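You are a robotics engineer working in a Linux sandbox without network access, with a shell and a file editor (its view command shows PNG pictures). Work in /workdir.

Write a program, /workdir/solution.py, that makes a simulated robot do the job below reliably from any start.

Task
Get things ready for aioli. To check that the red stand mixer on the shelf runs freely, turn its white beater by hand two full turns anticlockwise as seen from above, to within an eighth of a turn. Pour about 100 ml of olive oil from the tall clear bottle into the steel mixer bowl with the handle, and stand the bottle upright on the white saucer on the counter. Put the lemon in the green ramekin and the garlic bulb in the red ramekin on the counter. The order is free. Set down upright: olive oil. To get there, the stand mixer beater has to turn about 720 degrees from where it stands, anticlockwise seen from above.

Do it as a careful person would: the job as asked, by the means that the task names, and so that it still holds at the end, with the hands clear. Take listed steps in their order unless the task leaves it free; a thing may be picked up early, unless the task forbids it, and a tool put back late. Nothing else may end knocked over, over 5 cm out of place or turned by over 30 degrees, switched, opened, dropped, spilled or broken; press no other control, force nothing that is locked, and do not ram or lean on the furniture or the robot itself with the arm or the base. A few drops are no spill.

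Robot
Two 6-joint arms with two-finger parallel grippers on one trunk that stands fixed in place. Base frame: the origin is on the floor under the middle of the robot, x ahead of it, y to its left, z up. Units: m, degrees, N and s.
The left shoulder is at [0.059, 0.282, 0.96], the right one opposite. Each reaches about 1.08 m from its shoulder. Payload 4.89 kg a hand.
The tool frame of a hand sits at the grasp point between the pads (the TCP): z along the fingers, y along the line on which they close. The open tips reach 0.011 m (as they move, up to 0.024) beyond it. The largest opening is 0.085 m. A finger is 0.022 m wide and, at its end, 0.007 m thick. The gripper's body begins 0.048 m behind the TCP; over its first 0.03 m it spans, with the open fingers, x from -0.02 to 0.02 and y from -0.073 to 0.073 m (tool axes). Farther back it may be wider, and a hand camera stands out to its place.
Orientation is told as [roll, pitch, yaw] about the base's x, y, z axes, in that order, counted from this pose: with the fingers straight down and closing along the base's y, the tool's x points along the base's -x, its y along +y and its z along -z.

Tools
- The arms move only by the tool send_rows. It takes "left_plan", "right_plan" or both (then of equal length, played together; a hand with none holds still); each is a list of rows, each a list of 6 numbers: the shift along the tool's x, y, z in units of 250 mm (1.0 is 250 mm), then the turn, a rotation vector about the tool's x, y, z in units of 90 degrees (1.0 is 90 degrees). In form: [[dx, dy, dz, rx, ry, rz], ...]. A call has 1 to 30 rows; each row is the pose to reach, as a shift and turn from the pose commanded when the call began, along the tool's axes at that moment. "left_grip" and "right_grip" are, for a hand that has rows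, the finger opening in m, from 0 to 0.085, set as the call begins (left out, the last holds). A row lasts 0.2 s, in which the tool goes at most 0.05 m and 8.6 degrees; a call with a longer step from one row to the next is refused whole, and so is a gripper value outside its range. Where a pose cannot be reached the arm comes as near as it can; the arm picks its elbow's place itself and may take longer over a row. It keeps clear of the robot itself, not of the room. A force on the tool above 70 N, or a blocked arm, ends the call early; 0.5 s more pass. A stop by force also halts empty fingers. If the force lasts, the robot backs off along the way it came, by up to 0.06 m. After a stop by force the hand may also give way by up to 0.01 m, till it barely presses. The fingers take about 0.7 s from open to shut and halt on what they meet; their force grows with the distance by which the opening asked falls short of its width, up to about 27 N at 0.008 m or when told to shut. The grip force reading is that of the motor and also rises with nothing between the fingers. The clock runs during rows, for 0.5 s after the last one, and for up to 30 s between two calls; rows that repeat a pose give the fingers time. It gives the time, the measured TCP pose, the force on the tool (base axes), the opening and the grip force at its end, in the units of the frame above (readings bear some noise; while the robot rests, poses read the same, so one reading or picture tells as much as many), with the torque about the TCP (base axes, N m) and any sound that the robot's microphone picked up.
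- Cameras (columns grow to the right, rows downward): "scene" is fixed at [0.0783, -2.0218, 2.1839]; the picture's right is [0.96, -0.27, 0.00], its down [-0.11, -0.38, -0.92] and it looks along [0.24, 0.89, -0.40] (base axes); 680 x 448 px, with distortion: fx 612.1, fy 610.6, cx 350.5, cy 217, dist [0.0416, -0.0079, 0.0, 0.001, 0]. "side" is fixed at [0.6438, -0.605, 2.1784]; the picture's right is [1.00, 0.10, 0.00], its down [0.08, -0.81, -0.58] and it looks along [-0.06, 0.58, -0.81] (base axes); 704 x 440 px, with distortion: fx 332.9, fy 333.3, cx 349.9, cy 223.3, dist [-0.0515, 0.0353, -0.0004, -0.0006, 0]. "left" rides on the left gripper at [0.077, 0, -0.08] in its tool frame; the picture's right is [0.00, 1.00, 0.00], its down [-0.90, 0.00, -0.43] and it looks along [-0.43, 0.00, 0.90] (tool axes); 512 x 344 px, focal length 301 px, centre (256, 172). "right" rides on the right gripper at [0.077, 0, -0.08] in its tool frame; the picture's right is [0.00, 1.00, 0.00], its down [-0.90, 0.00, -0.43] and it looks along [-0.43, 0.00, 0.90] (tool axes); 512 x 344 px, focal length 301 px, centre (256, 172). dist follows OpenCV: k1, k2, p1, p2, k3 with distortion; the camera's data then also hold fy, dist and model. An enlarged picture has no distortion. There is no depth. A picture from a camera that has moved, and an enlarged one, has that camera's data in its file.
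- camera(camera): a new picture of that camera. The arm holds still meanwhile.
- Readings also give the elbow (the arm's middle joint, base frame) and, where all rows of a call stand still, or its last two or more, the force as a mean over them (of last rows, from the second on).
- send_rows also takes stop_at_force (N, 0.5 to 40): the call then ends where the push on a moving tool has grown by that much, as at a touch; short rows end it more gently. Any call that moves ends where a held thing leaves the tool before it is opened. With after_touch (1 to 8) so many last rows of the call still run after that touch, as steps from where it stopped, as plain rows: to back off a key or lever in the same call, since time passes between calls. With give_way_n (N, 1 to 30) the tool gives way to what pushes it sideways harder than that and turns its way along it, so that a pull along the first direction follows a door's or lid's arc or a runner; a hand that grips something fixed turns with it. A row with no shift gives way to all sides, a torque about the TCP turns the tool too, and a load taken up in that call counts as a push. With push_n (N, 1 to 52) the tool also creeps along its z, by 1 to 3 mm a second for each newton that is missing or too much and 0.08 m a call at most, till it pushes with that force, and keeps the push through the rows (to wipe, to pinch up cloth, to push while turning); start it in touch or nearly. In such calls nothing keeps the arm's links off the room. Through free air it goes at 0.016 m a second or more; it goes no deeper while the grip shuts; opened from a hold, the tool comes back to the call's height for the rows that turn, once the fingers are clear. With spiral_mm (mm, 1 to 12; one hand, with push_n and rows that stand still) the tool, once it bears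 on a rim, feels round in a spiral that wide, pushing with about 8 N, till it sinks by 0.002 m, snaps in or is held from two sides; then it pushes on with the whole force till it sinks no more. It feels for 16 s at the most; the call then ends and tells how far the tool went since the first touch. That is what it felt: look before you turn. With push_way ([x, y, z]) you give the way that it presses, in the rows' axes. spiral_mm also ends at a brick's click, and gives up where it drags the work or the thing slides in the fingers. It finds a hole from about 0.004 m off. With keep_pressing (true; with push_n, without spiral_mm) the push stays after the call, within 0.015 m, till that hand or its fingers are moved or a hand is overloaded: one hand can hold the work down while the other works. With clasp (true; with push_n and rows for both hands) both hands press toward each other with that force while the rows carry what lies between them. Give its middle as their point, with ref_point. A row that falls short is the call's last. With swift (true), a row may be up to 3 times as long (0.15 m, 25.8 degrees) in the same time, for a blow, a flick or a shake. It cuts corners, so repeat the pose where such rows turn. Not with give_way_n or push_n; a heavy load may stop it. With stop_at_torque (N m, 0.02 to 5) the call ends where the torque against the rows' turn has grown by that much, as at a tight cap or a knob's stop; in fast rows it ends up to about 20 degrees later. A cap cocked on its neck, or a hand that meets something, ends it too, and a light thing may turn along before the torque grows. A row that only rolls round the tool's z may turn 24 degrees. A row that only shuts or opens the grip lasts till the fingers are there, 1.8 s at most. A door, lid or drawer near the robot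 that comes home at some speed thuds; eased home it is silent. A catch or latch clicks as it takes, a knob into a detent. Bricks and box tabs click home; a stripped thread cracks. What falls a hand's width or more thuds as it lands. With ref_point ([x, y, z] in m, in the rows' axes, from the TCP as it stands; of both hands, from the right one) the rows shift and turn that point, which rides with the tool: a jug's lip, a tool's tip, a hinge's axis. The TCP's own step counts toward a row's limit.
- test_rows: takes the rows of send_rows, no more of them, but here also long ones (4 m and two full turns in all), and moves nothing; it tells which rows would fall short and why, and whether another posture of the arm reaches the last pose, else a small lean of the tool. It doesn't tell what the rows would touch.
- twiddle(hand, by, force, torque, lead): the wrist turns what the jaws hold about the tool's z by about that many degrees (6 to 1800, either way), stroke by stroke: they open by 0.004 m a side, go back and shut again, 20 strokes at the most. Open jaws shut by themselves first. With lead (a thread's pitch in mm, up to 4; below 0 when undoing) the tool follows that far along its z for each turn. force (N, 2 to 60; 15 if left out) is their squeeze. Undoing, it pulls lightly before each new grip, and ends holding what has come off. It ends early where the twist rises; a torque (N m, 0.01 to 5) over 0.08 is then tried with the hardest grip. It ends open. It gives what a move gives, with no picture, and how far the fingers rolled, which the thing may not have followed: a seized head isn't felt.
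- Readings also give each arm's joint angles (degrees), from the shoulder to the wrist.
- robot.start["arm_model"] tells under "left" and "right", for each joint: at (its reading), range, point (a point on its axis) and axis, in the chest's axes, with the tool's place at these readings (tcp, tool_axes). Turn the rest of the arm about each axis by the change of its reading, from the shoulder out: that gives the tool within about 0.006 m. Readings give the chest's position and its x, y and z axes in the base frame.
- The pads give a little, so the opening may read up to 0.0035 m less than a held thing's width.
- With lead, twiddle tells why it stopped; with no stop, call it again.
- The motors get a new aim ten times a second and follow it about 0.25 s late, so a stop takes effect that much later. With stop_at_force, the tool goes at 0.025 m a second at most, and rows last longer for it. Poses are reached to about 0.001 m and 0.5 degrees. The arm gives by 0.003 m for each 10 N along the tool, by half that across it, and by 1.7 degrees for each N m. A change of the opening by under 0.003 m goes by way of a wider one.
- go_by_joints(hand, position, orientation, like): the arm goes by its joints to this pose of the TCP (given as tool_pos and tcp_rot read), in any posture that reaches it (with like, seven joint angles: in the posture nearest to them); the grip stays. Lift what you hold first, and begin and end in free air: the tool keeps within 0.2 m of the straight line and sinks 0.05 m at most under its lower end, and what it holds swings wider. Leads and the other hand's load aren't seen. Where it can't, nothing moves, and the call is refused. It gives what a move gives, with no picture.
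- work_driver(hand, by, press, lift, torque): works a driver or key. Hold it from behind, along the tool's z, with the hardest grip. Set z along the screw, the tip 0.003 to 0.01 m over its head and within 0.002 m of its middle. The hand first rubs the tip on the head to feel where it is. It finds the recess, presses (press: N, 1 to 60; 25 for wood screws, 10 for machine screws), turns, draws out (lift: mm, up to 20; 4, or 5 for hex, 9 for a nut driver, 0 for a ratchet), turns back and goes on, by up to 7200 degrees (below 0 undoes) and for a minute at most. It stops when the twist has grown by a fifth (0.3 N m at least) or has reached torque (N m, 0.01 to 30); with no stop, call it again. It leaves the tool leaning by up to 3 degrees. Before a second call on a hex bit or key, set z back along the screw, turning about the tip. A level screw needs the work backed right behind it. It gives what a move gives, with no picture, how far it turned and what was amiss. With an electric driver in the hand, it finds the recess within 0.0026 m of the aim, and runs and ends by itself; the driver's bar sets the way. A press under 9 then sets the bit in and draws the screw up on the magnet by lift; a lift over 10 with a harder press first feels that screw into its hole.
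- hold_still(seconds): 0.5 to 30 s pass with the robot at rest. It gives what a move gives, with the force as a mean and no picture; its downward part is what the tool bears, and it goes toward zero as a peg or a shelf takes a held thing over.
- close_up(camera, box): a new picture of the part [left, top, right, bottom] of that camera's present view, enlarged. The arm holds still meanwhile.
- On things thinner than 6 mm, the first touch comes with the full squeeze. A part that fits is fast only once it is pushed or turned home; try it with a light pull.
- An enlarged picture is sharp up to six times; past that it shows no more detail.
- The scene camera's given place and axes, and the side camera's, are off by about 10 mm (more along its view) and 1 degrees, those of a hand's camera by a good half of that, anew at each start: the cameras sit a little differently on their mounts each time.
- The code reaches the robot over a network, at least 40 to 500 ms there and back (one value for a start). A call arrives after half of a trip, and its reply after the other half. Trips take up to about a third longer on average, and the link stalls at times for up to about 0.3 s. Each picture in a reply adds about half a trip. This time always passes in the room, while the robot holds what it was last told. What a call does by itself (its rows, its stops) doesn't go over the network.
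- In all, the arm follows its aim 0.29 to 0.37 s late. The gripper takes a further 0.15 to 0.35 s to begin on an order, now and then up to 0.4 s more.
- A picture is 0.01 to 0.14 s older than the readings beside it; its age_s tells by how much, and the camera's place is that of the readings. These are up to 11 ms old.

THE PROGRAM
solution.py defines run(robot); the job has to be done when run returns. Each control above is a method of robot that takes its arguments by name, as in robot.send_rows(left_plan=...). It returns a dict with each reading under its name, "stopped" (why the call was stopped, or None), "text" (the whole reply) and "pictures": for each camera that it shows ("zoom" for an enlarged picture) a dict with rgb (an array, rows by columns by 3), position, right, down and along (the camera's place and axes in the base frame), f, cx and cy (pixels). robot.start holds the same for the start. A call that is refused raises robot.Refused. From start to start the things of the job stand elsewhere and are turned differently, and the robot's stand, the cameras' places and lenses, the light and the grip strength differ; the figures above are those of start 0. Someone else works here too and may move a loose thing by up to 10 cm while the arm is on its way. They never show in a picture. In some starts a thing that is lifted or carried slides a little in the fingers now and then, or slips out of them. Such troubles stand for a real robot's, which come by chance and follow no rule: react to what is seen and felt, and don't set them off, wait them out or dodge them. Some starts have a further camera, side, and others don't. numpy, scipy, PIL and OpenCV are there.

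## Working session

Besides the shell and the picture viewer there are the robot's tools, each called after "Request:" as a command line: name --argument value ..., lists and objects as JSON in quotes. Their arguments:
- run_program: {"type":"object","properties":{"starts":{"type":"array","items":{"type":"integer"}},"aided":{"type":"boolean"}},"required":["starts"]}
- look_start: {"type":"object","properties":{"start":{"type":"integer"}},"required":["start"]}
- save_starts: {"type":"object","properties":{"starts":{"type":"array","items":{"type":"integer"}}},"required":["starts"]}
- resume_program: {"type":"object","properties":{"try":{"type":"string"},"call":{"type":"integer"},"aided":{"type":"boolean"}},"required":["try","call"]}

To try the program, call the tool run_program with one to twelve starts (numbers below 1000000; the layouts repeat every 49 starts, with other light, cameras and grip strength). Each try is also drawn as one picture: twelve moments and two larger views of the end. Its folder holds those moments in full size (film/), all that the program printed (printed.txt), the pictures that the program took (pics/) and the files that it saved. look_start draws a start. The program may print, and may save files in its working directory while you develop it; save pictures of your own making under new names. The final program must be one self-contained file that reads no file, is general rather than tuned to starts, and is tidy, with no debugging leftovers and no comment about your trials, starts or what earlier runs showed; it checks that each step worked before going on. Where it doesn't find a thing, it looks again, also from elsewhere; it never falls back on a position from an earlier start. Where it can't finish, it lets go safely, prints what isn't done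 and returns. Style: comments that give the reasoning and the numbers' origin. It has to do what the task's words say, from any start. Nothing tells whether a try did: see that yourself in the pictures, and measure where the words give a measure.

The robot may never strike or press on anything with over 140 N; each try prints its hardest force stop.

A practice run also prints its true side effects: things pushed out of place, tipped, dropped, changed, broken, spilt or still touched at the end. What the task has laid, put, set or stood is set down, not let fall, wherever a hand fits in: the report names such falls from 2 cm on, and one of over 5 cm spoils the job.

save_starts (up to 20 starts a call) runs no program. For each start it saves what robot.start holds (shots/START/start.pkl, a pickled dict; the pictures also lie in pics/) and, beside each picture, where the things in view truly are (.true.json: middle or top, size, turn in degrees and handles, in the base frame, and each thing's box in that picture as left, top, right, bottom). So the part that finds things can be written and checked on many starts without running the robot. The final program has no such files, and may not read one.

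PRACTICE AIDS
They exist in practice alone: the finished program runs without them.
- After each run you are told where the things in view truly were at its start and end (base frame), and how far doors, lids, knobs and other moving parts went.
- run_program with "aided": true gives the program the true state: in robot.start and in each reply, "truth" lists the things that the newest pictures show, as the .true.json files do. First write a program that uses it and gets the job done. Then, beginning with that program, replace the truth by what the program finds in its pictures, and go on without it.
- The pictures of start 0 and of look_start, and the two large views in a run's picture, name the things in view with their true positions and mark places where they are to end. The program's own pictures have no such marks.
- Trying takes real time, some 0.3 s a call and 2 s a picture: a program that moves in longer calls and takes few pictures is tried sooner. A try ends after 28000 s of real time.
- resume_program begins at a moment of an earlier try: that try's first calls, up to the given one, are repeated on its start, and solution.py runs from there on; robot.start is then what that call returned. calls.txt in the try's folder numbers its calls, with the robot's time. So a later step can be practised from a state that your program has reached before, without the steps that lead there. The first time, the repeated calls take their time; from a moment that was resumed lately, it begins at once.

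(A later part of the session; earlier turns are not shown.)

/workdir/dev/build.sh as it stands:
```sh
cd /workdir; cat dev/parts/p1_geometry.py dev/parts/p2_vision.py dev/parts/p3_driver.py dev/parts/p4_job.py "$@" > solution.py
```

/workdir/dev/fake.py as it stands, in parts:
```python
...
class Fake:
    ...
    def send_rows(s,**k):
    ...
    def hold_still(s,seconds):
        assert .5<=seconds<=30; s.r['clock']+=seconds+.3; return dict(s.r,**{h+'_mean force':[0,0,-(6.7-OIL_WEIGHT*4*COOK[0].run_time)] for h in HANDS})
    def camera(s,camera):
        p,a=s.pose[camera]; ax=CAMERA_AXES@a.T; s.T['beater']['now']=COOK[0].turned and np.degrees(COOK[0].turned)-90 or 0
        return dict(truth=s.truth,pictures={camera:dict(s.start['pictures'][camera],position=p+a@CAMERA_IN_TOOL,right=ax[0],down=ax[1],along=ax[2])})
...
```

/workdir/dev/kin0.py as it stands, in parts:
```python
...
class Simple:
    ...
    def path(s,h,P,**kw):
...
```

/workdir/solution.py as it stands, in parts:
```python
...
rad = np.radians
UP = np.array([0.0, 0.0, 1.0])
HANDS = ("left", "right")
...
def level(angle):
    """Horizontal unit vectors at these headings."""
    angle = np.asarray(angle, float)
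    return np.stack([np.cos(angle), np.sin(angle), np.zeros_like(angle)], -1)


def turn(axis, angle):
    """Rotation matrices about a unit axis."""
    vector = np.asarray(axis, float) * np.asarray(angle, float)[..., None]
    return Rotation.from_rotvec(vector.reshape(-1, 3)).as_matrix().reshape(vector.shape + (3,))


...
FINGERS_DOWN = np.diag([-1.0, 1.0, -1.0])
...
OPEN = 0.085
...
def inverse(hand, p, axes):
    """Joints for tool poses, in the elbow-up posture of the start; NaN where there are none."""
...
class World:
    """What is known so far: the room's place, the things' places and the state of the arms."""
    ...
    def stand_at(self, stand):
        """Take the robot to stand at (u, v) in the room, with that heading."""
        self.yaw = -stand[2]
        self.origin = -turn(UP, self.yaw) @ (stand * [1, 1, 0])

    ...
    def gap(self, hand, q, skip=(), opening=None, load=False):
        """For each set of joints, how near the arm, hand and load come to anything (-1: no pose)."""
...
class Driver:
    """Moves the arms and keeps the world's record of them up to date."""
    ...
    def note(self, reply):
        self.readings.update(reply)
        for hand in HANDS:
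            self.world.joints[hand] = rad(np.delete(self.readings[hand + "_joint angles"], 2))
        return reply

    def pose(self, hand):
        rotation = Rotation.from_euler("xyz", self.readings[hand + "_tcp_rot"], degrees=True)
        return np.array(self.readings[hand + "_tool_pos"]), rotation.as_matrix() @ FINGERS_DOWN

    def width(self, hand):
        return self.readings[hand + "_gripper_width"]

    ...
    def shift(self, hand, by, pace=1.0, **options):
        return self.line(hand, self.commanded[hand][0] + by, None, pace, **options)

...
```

Request:
run_program --starts '[23,72,121,170,219,268]' --aided true

```text
start 23: the program ran to its end; ended at 44 s after 20 calls; force stops 0; side effects: mixer bowl is still touched; picture: runs/024_start23/film.png
truly, at the start (base frame, m): stand mixer beater middle [0.75, 0.27, 1.526], turned to 0.0 degrees (shut 0.0, open 180.0); olive oil bottle middle [0.369, 0.222, 1.022], turned -84.0 degrees; mixer bowl middle [0.414, 0.405, 0.951], turned 83.0 degrees; saucer middle [0.46, -0.08, 0.882], turned -90.0 degrees; lemon middle [0.371, -0.359, 0.898], turned 131.0 degrees; ramekin middle [0.769, -0.082, 0.896], turned 169.0 degrees; garlic bulb middle [0.445, 0.067, 0.896], turned -138.0 degrees; ramekin middle [0.941, -0.107, 0.896], turned 87.0 degrees; corner cupboard drawer middle [0.592, 0.271, 0.717], slid to 0.0 (shut 0.0, open 0.47); drinking water tap spout middle [0.66, 0.135, 1.039], turned to 0.0 degrees (shut 0.0, open 60.0); drinking water tap lever middle [0.704, 0.075, 0.939], turned to 0.0 degrees (shut 0.0, open 40.0)
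truly, at the end (base frame, m): stand mixer beater middle [0.75, 0.27, 1.526], turned to 0.0 degrees (shut 0.0, open 180.0); olive oil bottle middle [0.369, 0.222, 1.022], turned -84.0 degrees; mixer bowl middle [0.382, 0.415, 0.954], turned 81.0 degrees; saucer middle [0.46, -0.08, 0.882], turned -90.0 degrees; lemon middle [0.371, -0.359, 0.898], turned 131.0 degrees; ramekin middle [0.769, -0.082, 0.896], turned 169.0 degrees; garlic bulb middle [0.445, 0.067, 0.896], turned -138.0 degrees; ramekin middle [0.941, -0.107, 0.896], turned 87.0 degrees; corner cupboard drawer middle [0.592, 0.271, 0.717], slid to 0.0 (shut 0.0, open 0.47); drinking water tap spout middle [0.66, 0.135, 1.039], turned to 0.0 degrees (shut 0.0, open 60.0)
truly, parts that move: stand mixer beater turns from 0 (shut) to 180 (open) degrees: 0 at the start, 0 to 0 on the way, 0 at the end; corner cupboard drawer slides from 0 (shut) to 470 (open) mm: 0 at the start, 0 to 0 on the way, 0 at the end; drinking water tap spout turns from 0 (shut) to 60 (open) degrees: 0 at the start, 0 to 0 on the way, 0 at the end; drinking water tap lever turns from 0 (shut) to 40 (open) degrees: 0 at the start, 0 to 0 on the way, 0 at the end
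/workdir/runs/024_start23
variant 0
start 0.0 [0.3275, 0.2856, 0.9644] [-0.1, 0.0, 0.0] 0.0466 [0.2, 0.4, -6.7] [-0.63, 0.52, 0.0]  [([0.413, 0.405, 0.948], 3)]
slide 5.8 [0.3248, 0.2852, 0.9547] [1.1, -2.6, -1.0] 0.0508 [0.0, -4.8, 15.9] [1.23, -2.42, -0.6]  [([0.415, 0.406, 0.951], 6)]
slide 11.7 [0.3212, 0.2845, 0.9526] [1.1, -3.2, -1.5] 0.0539 [6.6, -3.7, 13.8] [0.66, -1.48, -0.77]  [([0.412, 0.406, 0.952], 8)]
slide 17.7 [0.3158, 0.2851, 0.9512] [1.0, -3.0, -1.5] 0.0568 [4.9, -4.6, 14.3] [0.62, -1.29, -0.74]  [([0.408, 0.408, 0.953], 8)]
slide 23.5 [0.3113, 0.2844, 0.9493] [1.1, -3.2, -1.7] 0.0594 [4.9, -6.3, 15.5] [0.63, -1.49, -0.87]  [([0.405, 0.408, 0.953], 9)]
slide 29.4 [0.3066, 0.2846, 0.9475] [1.3, -3.2, -1.7] 0.0621 [4.9, -4.6, 13.9] [0.73, -1.47, -0.85]  [([0.4, 0.41, 0.954], 11)]
slide 35.2 [0.3011, 0.285, 0.9455] [1.4, -3.3, -1.8] 0.0647 [5.9, -5.1, 15.1] [0.85, -1.57, -0.92]  [([0.395, 0.411, 0.955], 12)]
open 37.7 [0.3009, 0.2842, 0.9451] [1.3, -3.1, -1.6] 0.0653 [4.6, -5.5, 16.2] [0.78, -1.4, -0.81]  [([0.395, 0.411, 0.955], 12)]
up 40.7 [0.29, 0.2855, 0.949] [0.3, -0.9, -0.6] 0.0669 [2.6, -0.4, 3.0] [0.18, -0.39, -0.26]  [([0.383, 0.415, 0.954], 10)]
still 43.4 [0.2897, 0.2852, 0.949] [0.2, -0.7, -0.5] 0.0676 [2.5, 0.1, 4.2] [-0.15, 0.0, -0.12]  [([0.382, 0.415, 0.954], 10)]

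start 72: the program ran to its end; ended at 43 s after 20 calls; force stops 0; side effects: mixer bowl is still touched; picture: runs/024_start72/film.png
truly, at the start (base frame, m): stand mixer beater middle [0.75, 0.27, 1.526], turned to 0.0 degrees (shut 0.0, open 180.0); olive oil bottle middle [0.369, 0.222, 1.022], turned -84.0 degrees; mixer bowl middle [0.414, 0.405, 0.951], turned 83.0 degrees; saucer middle [0.46, -0.08, 0.882], turned -90.0 degrees; lemon middle [0.371, -0.359, 0.898], turned 131.0 degrees; ramekin middle [0.769, -0.082, 0.896], turned 169.0 degrees; garlic bulb middle [0.445, 0.067, 0.896], turned -138.0 degrees; ramekin middle [0.941, -0.107, 0.896], turned 87.0 degrees; corner cupboard drawer middle [0.592, 0.271, 0.717], slid to 0.0 (shut 0.0, open 0.47); drinking water tap spout middle [0.66, 0.135, 1.039], turned to 0.0 degrees (shut 0.0, open 60.0); drinking water tap lever middle [0.704, 0.075, 0.939], turned to 0.0 degrees (shut 0.0, open 40.0)
truly, at the end (base frame, m): stand mixer beater middle [0.75, 0.27, 1.526], turned to 0.0 degrees (shut 0.0, open 180.0); olive oil bottle middle [0.369, 0.222, 1.022], turned -84.0 degrees; mixer bowl middle [0.389, 0.414, 0.957], turned 81.0 degrees; saucer middle [0.46, -0.08, 0.882], turned -90.0 degrees; lemon middle [0.371, -0.359, 0.898], turned 131.0 degrees; ramekin middle [0.769, -0.082, 0.896], turned 169.0 degrees; garlic bulb middle [0.445, 0.067, 0.896], turned -138.0 degrees; ramekin middle [0.941, -0.107, 0.896], turned 87.0 degrees; corner cupboard drawer middle [0.592, 0.271, 0.717], slid to 0.0 (shut 0.0, open 0.47); drinking water tap spout middle [0.66, 0.135, 1.039], turned to 0.0 degrees (shut 0.0, open 60.0)
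truly, parts that move: stand mixer beater turns from 0 (shut) to 180 (open) degrees: 0 at the start, 0 to 0 on the way, 0 at the end; corner cupboard drawer slides from 0 (shut) to 470 (open) mm: 0 at the start, 0 to 0 on the way, 0 at the end; drinking water tap spout turns from 0 (shut) to 60 (open) degrees: 0 at the start, 0 to 0 on the way, 0 at the end; drinking water tap lever turns from 0 (shut) to 40 (open) degrees: 0 at the start, 0 to 0 on the way, 0 at the end
/workdir/runs/024_start72
variant 1
start 0.0 [0.3272, 0.2859, 0.9642] [-0.1, 0.0, 0.0] 0.0464 [0.8, 0.0, -5.6] [-0.63, 0.5, -0.01]  [([0.413, 0.405, 0.948], 3)]
slide 5.8 [0.3256, 0.2846, 0.9487] [3.1, -5.1, -0.6] 0.0511 [-0.3, -6.6, 33.1] [1.99, -2.22, -0.36]  [([0.414, 0.406, 0.953], 9)]
slide 11.6 [0.3222, 0.2841, 0.9455] [3.2, -6.1, -1.5] 0.0545 [3.4, -7.7, 33.1] [2.04, -2.73, -0.84]  [([0.413, 0.406, 0.954], 11)]
slide 17.5 [0.3182, 0.2833, 0.9431] [3.1, -6.6, -2.3] 0.0572 [5.0, -10.3, 34.1] [1.94, -2.99, -1.25]  [([0.411, 0.406, 0.955], 12)]
slide 23.3 [0.3142, 0.2831, 0.9397] [3.3, -7.4, -3.0] 0.0603 [10.1, -10.6, 33.3] [1.98, -3.4, -1.68]  [([0.409, 0.405, 0.956], 14)]
slide 29.1 [0.3099, 0.283, 0.9369] [3.5, -7.8, -3.4] 0.0631 [13.0, -8.5, 34.0] [2.14, -3.58, -1.89]  [([0.406, 0.406, 0.957], 15)]
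slide 35.0 [0.3054, 0.2828, 0.9338] [4.0, -8.1, -3.5] 0.0658 [11.5, -10.4, 36.4] [2.42, -3.75, -1.95]  [([0.402, 0.407, 0.958], 17)]
open 37.4 [0.3047, 0.2826, 0.9337] [3.8, -7.8, -3.4] 0.0668 [8.9, -12.9, 35.4] [2.36, -3.59, -1.88]  [([0.401, 0.407, 0.958], 17)]
up 40.3 [0.2951, 0.2859, 0.9373] [3.3, -5.5, -1.8] 0.0679 [8.7, -1.7, 19.2] [1.68, -2.1, -0.84]  [([0.389, 0.414, 0.957], 15)]
still 43.0 [0.2947, 0.2858, 0.9376] [3.1, -5.1, -1.7] 0.0688 [9.3, -1.7, 24.4] [1.48, -1.75, -0.84]  [([0.389, 0.414, 0.957], 15)]

start 121: the program ran to its end; ended at 71 s after 24 calls; force stops 0; side effects: mixer bowl is still touched; picture: runs/024_start121/film.png
truly, at the start (base frame, m): stand mixer beater middle [0.75, 0.27, 1.526], turned to 0.0 degrees (shut 0.0, open 180.0); olive oil bottle middle [0.369, 0.222, 1.022], turned -84.0 degrees; mixer bowl middle [0.414, 0.405, 0.951], turned 83.0 degrees; saucer middle [0.46, -0.08, 0.882], turned -90.0 degrees; lemon middle [0.371, -0.359, 0.898], turned 131.0 degrees; ramekin middle [0.769, -0.082, 0.896], turned 169.0 degrees; garlic bulb middle [0.445, 0.067, 0.896], turned -138.0 degrees; ramekin middle [0.941, -0.107, 0.896], turned 87.0 degrees; corner cupboard drawer middle [0.592, 0.271, 0.717], slid to 0.0 (shut 0.0, open 0.47); drinking water tap spout middle [0.66, 0.135, 1.039], turned to 0.0 degrees (shut 0.0, open 60.0); drinking water tap lever middle [0.704, 0.075, 0.939], turned to 0.0 degrees (shut 0.0, open 40.0)
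truly, at the end (base frame, m): stand mixer beater middle [0.75, 0.27, 1.526], turned to 0.0 degrees (shut 0.0, open 180.0); olive oil bottle middle [0.374, 0.22, 1.022], turned -81.0 degrees; mixer bowl middle [0.417, 0.416, 0.956], turned 81.0 degrees; saucer middle [0.46, -0.08, 0.882], turned -90.0 degrees; lemon middle [0.371, -0.359, 0.898], turned 131.0 degrees; ramekin middle [0.769, -0.082, 0.896], turned 169.0 degrees; garlic bulb middle [0.445, 0.067, 0.896], turned -138.0 degrees; ramekin middle [0.941, -0.107, 0.896], turned 87.0 degrees; corner cupboard drawer middle [0.592, 0.271, 0.717], slid to 0.0 (shut 0.0, open 0.47); drinking water tap spout middle [0.66, 0.135, 1.039], turned to 0.0 degrees (shut 0.0, open 60.0); drinking water tap lever middle [0.704, 0.075, 0.939], turned to 0.0 degrees (shut 0.0, open 40.0)
truly, parts that move: stand mixer beater turns from 0 (shut) to 180 (open) degrees: 0 at the start, 0 to 0 on the way, 0 at the end; corner cupboard drawer slides from 0 (shut) to 470 (open) mm: 0 at the start, 0 to 0 on the way, 0 at the end; drinking water tap spout turns from 0 (shut) to 60 (open) degrees: 0 at the start, 0 to 0 on the way, 0 at the end; drinking water tap lever turns from 0 (shut) to 40 (open) degrees: 0 at the start, 0 to 0 on the way, 0 at the end
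/workdir/runs/024_start121
variant 2
start 0.0 [0.3273, 0.2856, 0.964] [-0.1, 0.0, 0.0] 0.0463 [0.4, 0.6, -6.4] [-0.64, 0.48, -0.03]  [([0.414, 0.405, 0.948], 3)]
press 7.3 [0.3286, 0.2846, 0.9527] [1.9, -3.1, -0.7] 0.052 [-4.2, -5.8, 23.9] [1.21, -1.38, -0.32]  [([0.418, 0.407, 0.952], 8)]
press 14.8 [0.3281, 0.2834, 0.9518] [1.3, -2.8, -0.8] 0.0557 [-6.1, -11.0, 24.1] [0.93, -1.21, -0.36]  [([0.418, 0.407, 0.952], 8)]
press 22.4 [0.3284, 0.2834, 0.9498] [1.2, -2.7, -0.9] 0.0599 [-9.9, -8.7, 24.4] [0.87, -1.25, -0.38]  [([0.419, 0.409, 0.953], 9)]
press 29.8 [0.3281, 0.2832, 0.9472] [1.3, -2.8, -0.9] 0.0629 [-9.0, -9.8, 23.7] [0.9, -1.31, -0.45]  [([0.42, 0.41, 0.954], 11)]
press 37.3 [0.3281, 0.2829, 0.9443] [1.6, -3.0, -1.0] 0.0658 [-6.1, -11.0, 22.0] [1.15, -1.35, -0.43]  [([0.421, 0.411, 0.955], 12)]
press 44.8 [0.3295, 0.2841, 0.9413] [2.4, -3.5, -0.9] 0.0691 [-4.6, -7.4, 25.5] [1.54, -1.7, -0.51]  [([0.422, 0.414, 0.957], 14)]
press 52.3 [0.3305, 0.2852, 0.9382] [3.3, -4.4, -0.7] 0.07 [-0.2, -3.0, 23.9] [2.03, -1.85, -0.32]  [([0.423, 0.415, 0.957], 15)]
press 59.7 [0.3311, 0.2862, 0.9375] [3.7, -4.6, -0.5] 0.0694 [1.6, -0.5, 24.1] [2.35, -2.13, -0.4]  [([0.423, 0.416, 0.957], 15)]
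open 62.8 [0.3311, 0.2867, 0.9376] [3.7, -4.6, -0.4] 0.0694 [0.6, -0.3, 24.1] [2.23, -1.96, -0.12]  [([0.423, 0.417, 0.957], 15)]
up 66.8 [0.3244, 0.2869, 0.9426] [2.0, -3.3, -0.9] 0.0693 [6.8, 0.6, 14.3] [1.24, -1.51, -0.48]  [([0.418, 0.416, 0.956], 13)]
still 70.1 [0.324, 0.287, 0.9423] [2.2, -3.3, -0.8] 0.0687 [7.0, 2.3, 13.9] [1.27, -1.45, -0.4]  [([0.417, 0.416, 0.956], 13)]

start 170: the program ran to its end; ended at 49 s after 20 calls; force stops 0; side effects: mixer bowl was pushed out of place; mixer bowl is still touched; picture: runs/024_start170/film.png
truly, at the start (base frame, m): stand mixer beater middle [0.75, 0.27, 1.526], turned to 0.0 degrees (shut 0.0, open 180.0); olive oil bottle middle [0.369, 0.222, 1.022], turned -84.0 degrees; mixer bowl middle [0.414, 0.405, 0.951], turned 83.0 degrees; saucer middle [0.46, -0.08, 0.882], turned -90.0 degrees; lemon middle [0.371, -0.359, 0.898], turned 131.0 degrees; ramekin middle [0.769, -0.082, 0.896], turned 169.0 degrees; garlic bulb middle [0.445, 0.067, 0.896], turned -138.0 degrees; ramekin middle [0.941, -0.107, 0.896], turned 87.0 degrees; corner cupboard drawer middle [0.592, 0.271, 0.717], slid to 0.0 (shut 0.0, open 0.47); drinking water tap spout middle [0.66, 0.135, 1.039], turned to 0.0 degrees (shut 0.0, open 60.0); drinking water tap lever middle [0.704, 0.075, 0.939], turned to 0.0 degrees (shut 0.0, open 40.0)
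truly, at the end (base frame, m): stand mixer beater middle [0.75, 0.27, 1.526], turned to 0.0 degrees (shut 0.0, open 180.0); olive oil bottle middle [0.376, 0.217, 1.022], turned -79.0 degrees; mixer bowl middle [0.351, 0.433, 0.955], turned 99.0 degrees; saucer middle [0.46, -0.08, 0.882], turned -90.0 degrees; lemon middle [0.371, -0.359, 0.898], turned 131.0 degrees; ramekin middle [0.769, -0.082, 0.896], turned 169.0 degrees; garlic bulb middle [0.445, 0.067, 0.896], turned -138.0 degrees; ramekin middle [0.941, -0.107, 0.896], turned 87.0 degrees; corner cupboard drawer middle [0.592, 0.271, 0.717], slid to 0.0 (shut 0.0, open 0.47); drinking water tap spout middle [0.66, 0.135, 1.039], turned to 0.0 degrees (shut 0.0, open 60.0); drinking water tap lever middle [0.704, 0.075, 0.939], turned to 0.0 degrees (shut 0.0, open 40.0)
truly, parts that move: stand mixer beater turns from 0 (shut) to 180 (open) degrees: 0 at the start, 0 to 0 on the way, 0 at the end; corner cupboard drawer slides from 0 (shut) to 470 (open) mm: 0 at the start, 0 to 0 on the way, 0 at the end; drinking water tap spout turns from 0 (shut) to 60 (open) degrees: 0 at the start, 0 to 0 on the way, 0 at the end; drinking water tap lever turns from 0 (shut) to 40 (open) degrees: 0 at the start, 0 to 0 on the way, 0 at the end
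/workdir/runs/024_start170
variant 3
start 0.0 [0.3272, 0.2856, 0.9642] [-0.1, 0.0, 0.0] 0.0464 [0.7, -0.1, -5.8] [-0.64, 0.5, -0.01]  [([0.414, 0.405, 0.948], 3)]
twist 6.3 [0.3273, 0.2845, 0.9536] [1.1, -3.4, 1.7] 0.0513 [1.2, -5.8, 18.5] [0.87, -1.44, -0.72]  [([0.411, 0.41, 0.951], 7)]
twist 12.8 [0.3255, 0.284, 0.9517] [0.8, -3.8, 4.3] 0.0547 [1.6, -3.5, 19.9] [0.73, -1.7, -1.02]  [([0.404, 0.415, 0.952], 8)]
twist 19.2 [0.3226, 0.2839, 0.9498] [0.8, -3.7, 7.1] 0.0581 [4.6, -4.3, 19.1] [0.82, -1.68, -1.15]  [([0.395, 0.42, 0.953], 9)]
twist 25.7 [0.3204, 0.2829, 0.9479] [0.9, -3.8, 10.1] 0.0606 [2.0, -7.0, 21.3] [1.11, -1.66, -1.08]  [([0.386, 0.424, 0.954], 10)]
twist 32.1 [0.3178, 0.2826, 0.9457] [0.8, -4.1, 12.8] 0.0635 [4.8, -5.8, 19.5] [1.27, -1.54, -1.18]  [([0.377, 0.428, 0.955], 11)]
twist 38.5 [0.3157, 0.2825, 0.9436] [1.2, -3.9, 15.9] 0.0663 [4.4, -2.7, 19.7] [1.35, -1.58, -1.28]  [([0.367, 0.432, 0.956], 13)]
open 41.6 [0.3155, 0.2817, 0.943] [1.2, -3.7, 16.0] 0.0677 [4.9, -5.2, 18.9] [1.3, -1.47, -1.23]  [([0.366, 0.433, 0.956], 13)]
up 45.5 [0.3046, 0.2798, 0.9462] [1.3, -1.1, 17.9] 0.0689 [-2.2, -3.7, 6.8] [0.26, 0.07, 0.41]  [([0.35, 0.433, 0.955], 12)]
still 48.7 [0.3043, 0.2795, 0.9458] [1.5, -1.1, 18.1] 0.0693 [1.1, -6.0, 0.3] [0.12, 0.24, -0.15]  [([0.35, 0.433, 0.955], 12)]

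start 219: the program ran to its end; ended at 51 s after 20 calls; force stops 0; side effects: mixer bowl is still touched; picture: runs/024_start219/film.png
truly, at the start (base frame, m): stand mixer beater middle [0.75, 0.27, 1.526], turned to 0.0 degrees (shut 0.0, open 180.0); olive oil bottle middle [0.369, 0.222, 1.022], turned -84.0 degrees; mixer bowl middle [0.414, 0.405, 0.951], turned 83.0 degrees; saucer middle [0.46, -0.08, 0.882], turned -90.0 degrees; lemon middle [0.371, -0.359, 0.898], turned 131.0 degrees; ramekin middle [0.769, -0.082, 0.896], turned 169.0 degrees; garlic bulb middle [0.445, 0.067, 0.896], turned -138.0 degrees; ramekin middle [0.941, -0.107, 0.896], turned 87.0 degrees; corner cupboard drawer middle [0.592, 0.271, 0.717], slid to 0.0 (shut 0.0, open 0.47); drinking water tap spout middle [0.66, 0.135, 1.039], turned to 0.0 degrees (shut 0.0, open 60.0); drinking water tap lever middle [0.704, 0.075, 0.939], turned to 0.0 degrees (shut 0.0, open 40.0)
truly, at the end (base frame, m): stand mixer beater middle [0.75, 0.27, 1.526], turned to 0.0 degrees (shut 0.0, open 180.0); olive oil bottle middle [0.369, 0.222, 1.022], turned -84.0 degrees; mixer bowl middle [0.403, 0.407, 0.948], turned 81.0 degrees; saucer middle [0.46, -0.08, 0.882], turned -90.0 degrees; lemon middle [0.371, -0.359, 0.898], turned 131.0 degrees; ramekin middle [0.769, -0.082, 0.896], turned 169.0 degrees; garlic bulb middle [0.445, 0.067, 0.896], turned -138.0 degrees; ramekin middle [0.941, -0.107, 0.896], turned 87.0 degrees; drinking water tap spout middle [0.66, 0.135, 1.039], turned to 0.0 degrees (shut 0.0, open 60.0); corner cupboard drawer middle [0.592, 0.271, 0.717], slid to 0.0 (shut 0.0, open 0.47); drinking water tap lever middle [0.704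, 0.075, 0.939], turned to 0.0 degrees (shut 0.0, open 40.0)
truly, parts that move: stand mixer beater turns from 0 (shut) to 180 (open) degrees: 0 at the start, 0 to 0 on the way, 0 at the end; corner cupboard drawer slides from 0 (shut) to 470 (open) mm: 0 at the start, 0 to 0 on the way, 0 at the end; drinking water tap spout turns from 0 (shut) to 60 (open) degrees: 0 at the start, 0 to 0 on the way, 0 at the end; drinking water tap lever turns from 0 (shut) to 40 (open) degrees: 0 at the start, 0 to 0 on the way, 0 at the end
/workdir/runs/024_start219
variant 4
start 0.0 [0.3274, 0.2855, 0.964] [-0.1, 0.0, 0.0] 0.0465 [-0.4, -0.1, -5.7] [-0.63, 0.51, -0.03]  [([0.414, 0.405, 0.948], 3)]
pry 6.4 [0.3265, 0.2839, 0.9655] [-2.7, 1.6, -0.2] 0.0518 [0.0, 1.2, -3.6] [-0.43, 0.24, -0.02]  [([0.414, 0.406, 0.948], 3)]
pry 13.0 [0.325, 0.2824, 0.9676] [-4.2, 2.6, -0.2] 0.0551 [0.5, 1.3, -0.4] [-0.15, -0.15, 0.01]  [([0.413, 0.406, 0.947], 3)]
pry 19.5 [0.3245, 0.2812, 0.9699] [-6.1, 3.6, 0.0] 0.0583 [1.3, 1.4, -0.3] [0.09, -0.28, 0.14]  [([0.412, 0.406, 0.947], 3)]
pry 26.1 [0.3232, 0.2806, 0.9739] [-7.9, 5.0, -0.4] 0.0614 [0.8, 0.5, 2.1] [0.23, -0.57, 0.03]  [([0.412, 0.406, 0.947], 3)]
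pry 32.7 [0.3227, 0.279, 0.9765] [-9.4, 6.2, -0.5] 0.0646 [1.7, 2.4, 2.2] [0.51, -0.7, -0.04]  [([0.412, 0.406, 0.947], 4)]
pry 39.3 [0.3226, 0.2781, 0.9793] [-10.9, 7.1, -0.7] 0.0676 [0.9, 0.8, 5.0] [0.65, -0.83, -0.04]  [([0.412, 0.406, 0.947], 4)]
open 42.5 [0.3215, 0.2778, 0.9794] [-10.9, 7.1, -0.8] 0.0686 [-1.1, 1.1, 6.4] [0.83, -0.51, 0.42]  [([0.412, 0.407, 0.947], 5)]
up 46.6 [0.3151, 0.2795, 0.9875] [-12.9, 9.1, -1.1] 0.0695 [0.3, 0.3, -3.3] [-0.34, 0.13, -0.05]  [([0.403, 0.407, 0.948], 7)]
still 50.1 [0.3149, 0.2792, 0.9876] [-12.9, 9.2, -1.1] 0.0704 [-1.3, -0.6, 1.2] [-0.03, -0.08, 0.09]  [([0.403, 0.407, 0.948], 7)]

start 268: the program ran to its end; ended at 61 s after 20 calls; force stops 0; side effects: mixer bowl is still touched; picture: runs/024_start268/film.png
truly, at the start (base frame, m): stand mixer beater middle [0.75, 0.27, 1.526], turned to 0.0 degrees (shut 0.0, open 180.0); olive oil bottle middle [0.369, 0.222, 1.022], turned -84.0 degrees; mixer bowl middle [0.414, 0.405, 0.951], turned 83.0 degrees; saucer middle [0.46, -0.08, 0.882], turned -90.0 degrees; lemon middle [0.371, -0.359, 0.898], turned 131.0 degrees; ramekin middle [0.769, -0.082, 0.896], turned 169.0 degrees; garlic bulb middle [0.445, 0.067, 0.896], turned -138.0 degrees; ramekin middle [0.941, -0.107, 0.896], turned 87.0 degrees; corner cupboard drawer middle [0.592, 0.271, 0.717], slid to 0.0 (shut 0.0, open 0.47); drinking water tap spout middle [0.66, 0.135, 1.039], turned to 0.0 degrees (shut 0.0, open 60.0); drinking water tap lever middle [0.704, 0.075, 0.939], turned to 0.0 degrees (shut 0.0, open 40.0)
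truly, at the end (base frame, m): stand mixer beater middle [0.75, 0.27, 1.526], turned to 0.0 degrees (shut 0.0, open 180.0); olive oil bottle middle [0.369, 0.222, 1.022], turned -84.0 degrees; mixer bowl middle [0.393, 0.405, 0.955], turned 81.0 degrees; saucer middle [0.46, -0.08, 0.882], turned -90.0 degrees; lemon middle [0.371, -0.359, 0.898], turned 131.0 degrees; ramekin middle [0.769, -0.082, 0.896], turned 169.0 degrees; garlic bulb middle [0.445, 0.067, 0.896], turned -138.0 degrees; ramekin middle [0.941, -0.107, 0.896], turned 87.0 degrees; corner cupboard drawer middle [0.592, 0.271, 0.717], slid to 0.0 (shut 0.0, open 0.47); drinking water tap spout middle [0.66, 0.135, 1.039], turned to 0.0 degrees (shut 0.0, open 60.0)
truly, parts that move: stand mixer beater turns from 0 (shut) to 180 (open) degrees: 0 at the start, 0 to 0 on the way, 0 at the end; corner cupboard drawer slides from 0 (shut) to 470 (open) mm: 0 at the start, 0 to 0 on the way, 0 at the end; drinking water tap spout turns from 0 (shut) to 60 (open) degrees: 0 at the start, 0 to 0 on the way, 0 at the end; drinking water tap lever turns from 0 (shut) to 40 (open) degrees: 0 at the start, 0 to 0 on the way, 0 at the end
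/workdir/runs/024_start268
variant 5
start 0.0 [0.3273, 0.2856, 0.9642] [-0.1, 0.0, 0.0] 0.0463 [0.1, 0.3, -5.7] [-0.62, 0.47, -0.02]  [([0.414, 0.405, 0.948], 3)]
slide 11.4 [0.3229, 0.284, 0.9627] [-1.1, 0.7, 0.0] 0.0519 [-0.7, 0.4, -5.8] [-0.64, 0.5, -0.03]  [([0.411, 0.406, 0.949], 4)]
slide 18.2 [0.321, 0.2813, 0.9509] [2.2, -3.2, -0.2] 0.0536 [-5.2, -6.4, 24.5] [1.28, -1.27, -0.05]  [([0.41, 0.405, 0.953], 8)]
slide 24.9 [0.3184, 0.2803, 0.9479] [2.7, -4.1, -0.6] 0.0557 [0.0, -3.4, 23.3] [1.55, -1.7, -0.3]  [([0.409, 0.404, 0.954], 10)]
slide 31.4 [0.3159, 0.2795, 0.9456] [2.9, -4.7, -0.9] 0.0578 [2.2, -3.0, 24.6] [1.65, -2.0, -0.42]  [([0.407, 0.403, 0.954], 11)]
slide 38.1 [0.3127, 0.278, 0.9426] [3.3, -5.5, -1.2] 0.0596 [5.6, -1.3, 25.0] [1.89, -2.38, -0.64]  [([0.405, 0.402, 0.955], 13)]
slide 44.8 [0.31, 0.2772, 0.9408] [3.3, -5.8, -1.5] 0.0616 [8.8, 0.2, 23.9] [1.88, -2.52, -0.81]  [([0.403, 0.402, 0.956], 13)]
open 52.8 [0.3081, 0.275, 0.9398] [2.8, -5.2, -1.5] 0.0658 [3.1, -7.5, 26.5] [1.65, -2.27, -0.85]  [([0.402, 0.401, 0.956], 14)]
up 57.1 [0.2992, 0.2761, 0.9437] [1.8, -3.2, -0.9] 0.0668 [7.2, 2.0, 12.3] [0.75, -0.98, -0.43]  [([0.393, 0.404, 0.955], 12)]
still 60.7 [0.2983, 0.2757, 0.9438] [1.7, -3.1, -1.0] 0.0681 [3.5, -0.9, 14.2] [0.95, -1.13, -0.42]  [([0.392, 0.404, 0.955], 12)]
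```

```bash
cd /workdir; sh dev/build.sh; md5sum solution.py dev/final_a.py
```

```text
11cc94e5cfda49992110078425d684f0  solution.py
11cc94e5cfda49992110078425d684f0  dev/final_a.py
```

```bash
cd /workdir; cat > /tmp/chk.py <<'E'
import sys; sys.path.insert(0,'/workdir')
from solution import *
W=World(); W.stand_at(np.array([-0.75,-0.27,0.])); W.doubt=0; W.unseen=set()
W.joints={h:rad([0,-28.6,137.5,108.9,90,0]) for h in HANDS}
p0=np.array([0.3275,0.2856,0.9644]); A0=FINGERS_DOWN; piv=np.array([-0.015,0.045,-0.045])
for hd in (0,20,40,54,70,90,180,-90):
    ang=rad(np.arange(0,71,10)); R=turn(np.cross(UP,level(rad(hd))),ang); A=R@A0; p=p0+A0@piv-A@piv
    q=inverse('left',p,A); W.things={}
    g=W.gap('left',q,opening=0.07); W.things={'bottle':np.array([0.369,0.222,0.87])}
    print(hd,np.round(g,3),np.round(W.gap('left',q,opening=0.07),3))
E
python3 /tmp/chk.py
cat > dev/jam2.py <<'E'

# ---- development: ways to free a caught hand
import os, re
_run = run
def run(robot):
    if robot.start["left_gripper_width"] > 0.08:
        return _run(robot)
    k = (int(re.findall(r'start(\d+)', os.getcwd())[-1]) // 49) % 6
    hd, grip, press = [(54, OPEN, 4), (54, 0.0, 4), (25, OPEN, 4), (80, OPEN, 4), (54, OPEN, -2), (25, 0.0, -2)][k]
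    print("variant", hd, grip, press)
    W = World(); W.stand_at(np.array([-0.75, -0.27, 0.])); W.doubt = 0; W.unseen = set(); D = Driver(robot, W); h = 'left'
    def show(t, r):
        tr = robot.camera(camera='scene').get('truth')
        print(t, r['clock'], r['left_tool_pos'], r['left_tcp_rot'], r['left_gripper_width'], r.get('left_mean force'), r['left_ft_torque'],
              (r.get('stopped') or '')[:60], [(x['centre'], x['tilt']) for x in tr or [] if x['name'] == 'mixer bowl'])
    piv = np.array([-0.015, 0.045, -0.045]); F = np.array([0, 0, -6.])
    for i in range(30):
        p0, A0 = D.commanded[h]; t = np.linspace(0, 1, 21)[1:]
        A = turn(np.cross(UP, level(rad(hd))), rad(2) * t) @ A0
        p = p0 + A0 @ piv - A @ piv + t[:, None] * np.clip((F - press * UP) * 0.0004, -0.004, 0.004)
        if W.gap(h, inverse(h, p[-1], A[-1]), opening=0.07) < 0.005: print('no room'); break
        rows = np.hstack([(p - p0) @ A0 / 0.25, Rotation.from_matrix(A0.T @ A).as_rotvec() / (np.pi / 2)])
        r = D.note(robot.send_rows(left_plan=rows.tolist(), **({'left_grip': grip} if i == 0 else {})))
        D.commanded[h] = p[-1], A[-1]
        if r['stopped']: show('stopped', r); D.commanded[h] = D.pose(h); break
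        r = D.note(robot.hold_still(seconds=1)); F = np.array(r['left_mean force'])
        if i % 3 == 2: show(i, r)
        if abs(D.width(h) - grip) < 0.004: show('FREE', r); break
    robot.close_up(camera='scene', box=[240, 190, 350, 280])
    D.shift(h, np.array([-0.012, -0.004, 0.015]), pace=0.1)
    show('still', robot.hold_still(seconds=2))
E
sh dev/build.sh dev/jam2.py
```

```text
Traceback (most recent call last):
  File "/tmp/chk.py", line 2, in <module>
    from solution import *
  File "/workdir/solution.py", line 14, in <module>
    from scipy import ndimage
  File "/tmp/glob.py", line 1, in <module>
    exec(open('things_data.py').read())
         ~~~~^^^^^^^^^^^^^^^^^^
FileNotFoundError: [Errno 2] No such file or directory: 'things_data.py'
```

```bash
cd /workdir; cp /tmp/chk.py dev/chk_lean.py; python3 dev/chk_lean.py; tail -5 solution.py
```

```text
0 [0.068 0.068 0.068 0.068 0.068 0.068 0.068 0.068] [-0.006 -0.009 -0.013 -0.016 -0.02  -0.023 -0.027 -0.029]
20 [0.068 0.069 0.061 0.052 0.042 0.032 0.023 0.015] [-0.006 -0.009 -0.011 -0.012 -0.012 -0.013 -0.013 -0.01 ]
40 [ 0.068  0.063  0.048  0.031  0.013 -0.005 -0.022 -0.039] [-0.006 -0.007 -0.005 -0.003 -0.003 -0.005 -0.022 -0.039]
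54 [ 0.068  0.06   0.042  0.022  0.001 -0.021 -0.043 -0.064] [-0.006 -0.006 -0.001  0.001  0.001 -0.021 -0.043 -0.064]
70 [ 0.068  0.058  0.038  0.019 -0.002 -0.026 -0.051 -0.076] [-0.006 -0.004  0.001  0.004 -0.002 -0.026 -0.051 -0.076]
90 [ 0.068  0.057  0.04   0.025  0.009 -0.009 -0.032 -0.058] [-0.006 -0.002 -0.003  0.003  0.004 -0.009 -0.032 -0.058]
180 [ 0.068  0.068  0.063  0.038 -1.    -1.    -1.    -1.   ] [-0.006 -0.007 -0.01  -0.013 -1.    -1.    -1.    -1.   ]
-90 [0.068 0.066 0.054 0.045 0.039 0.035 0.034 0.028] [-0.006 -0.007 -0.018 -0.022 -0.023 -0.03  -0.031 -0.035]
        if i % 3 == 2: show(i, r)
        if abs(D.width(h) - grip) < 0.004: show('FREE', r); break
    robot.close_up(camera='scene', box=[240, 190, 350, 280])
    D.shift(h, np.array([-0.012, -0.004, 0.015]), pace=0.1)
    show('still', robot.hold_still(seconds=2))
```

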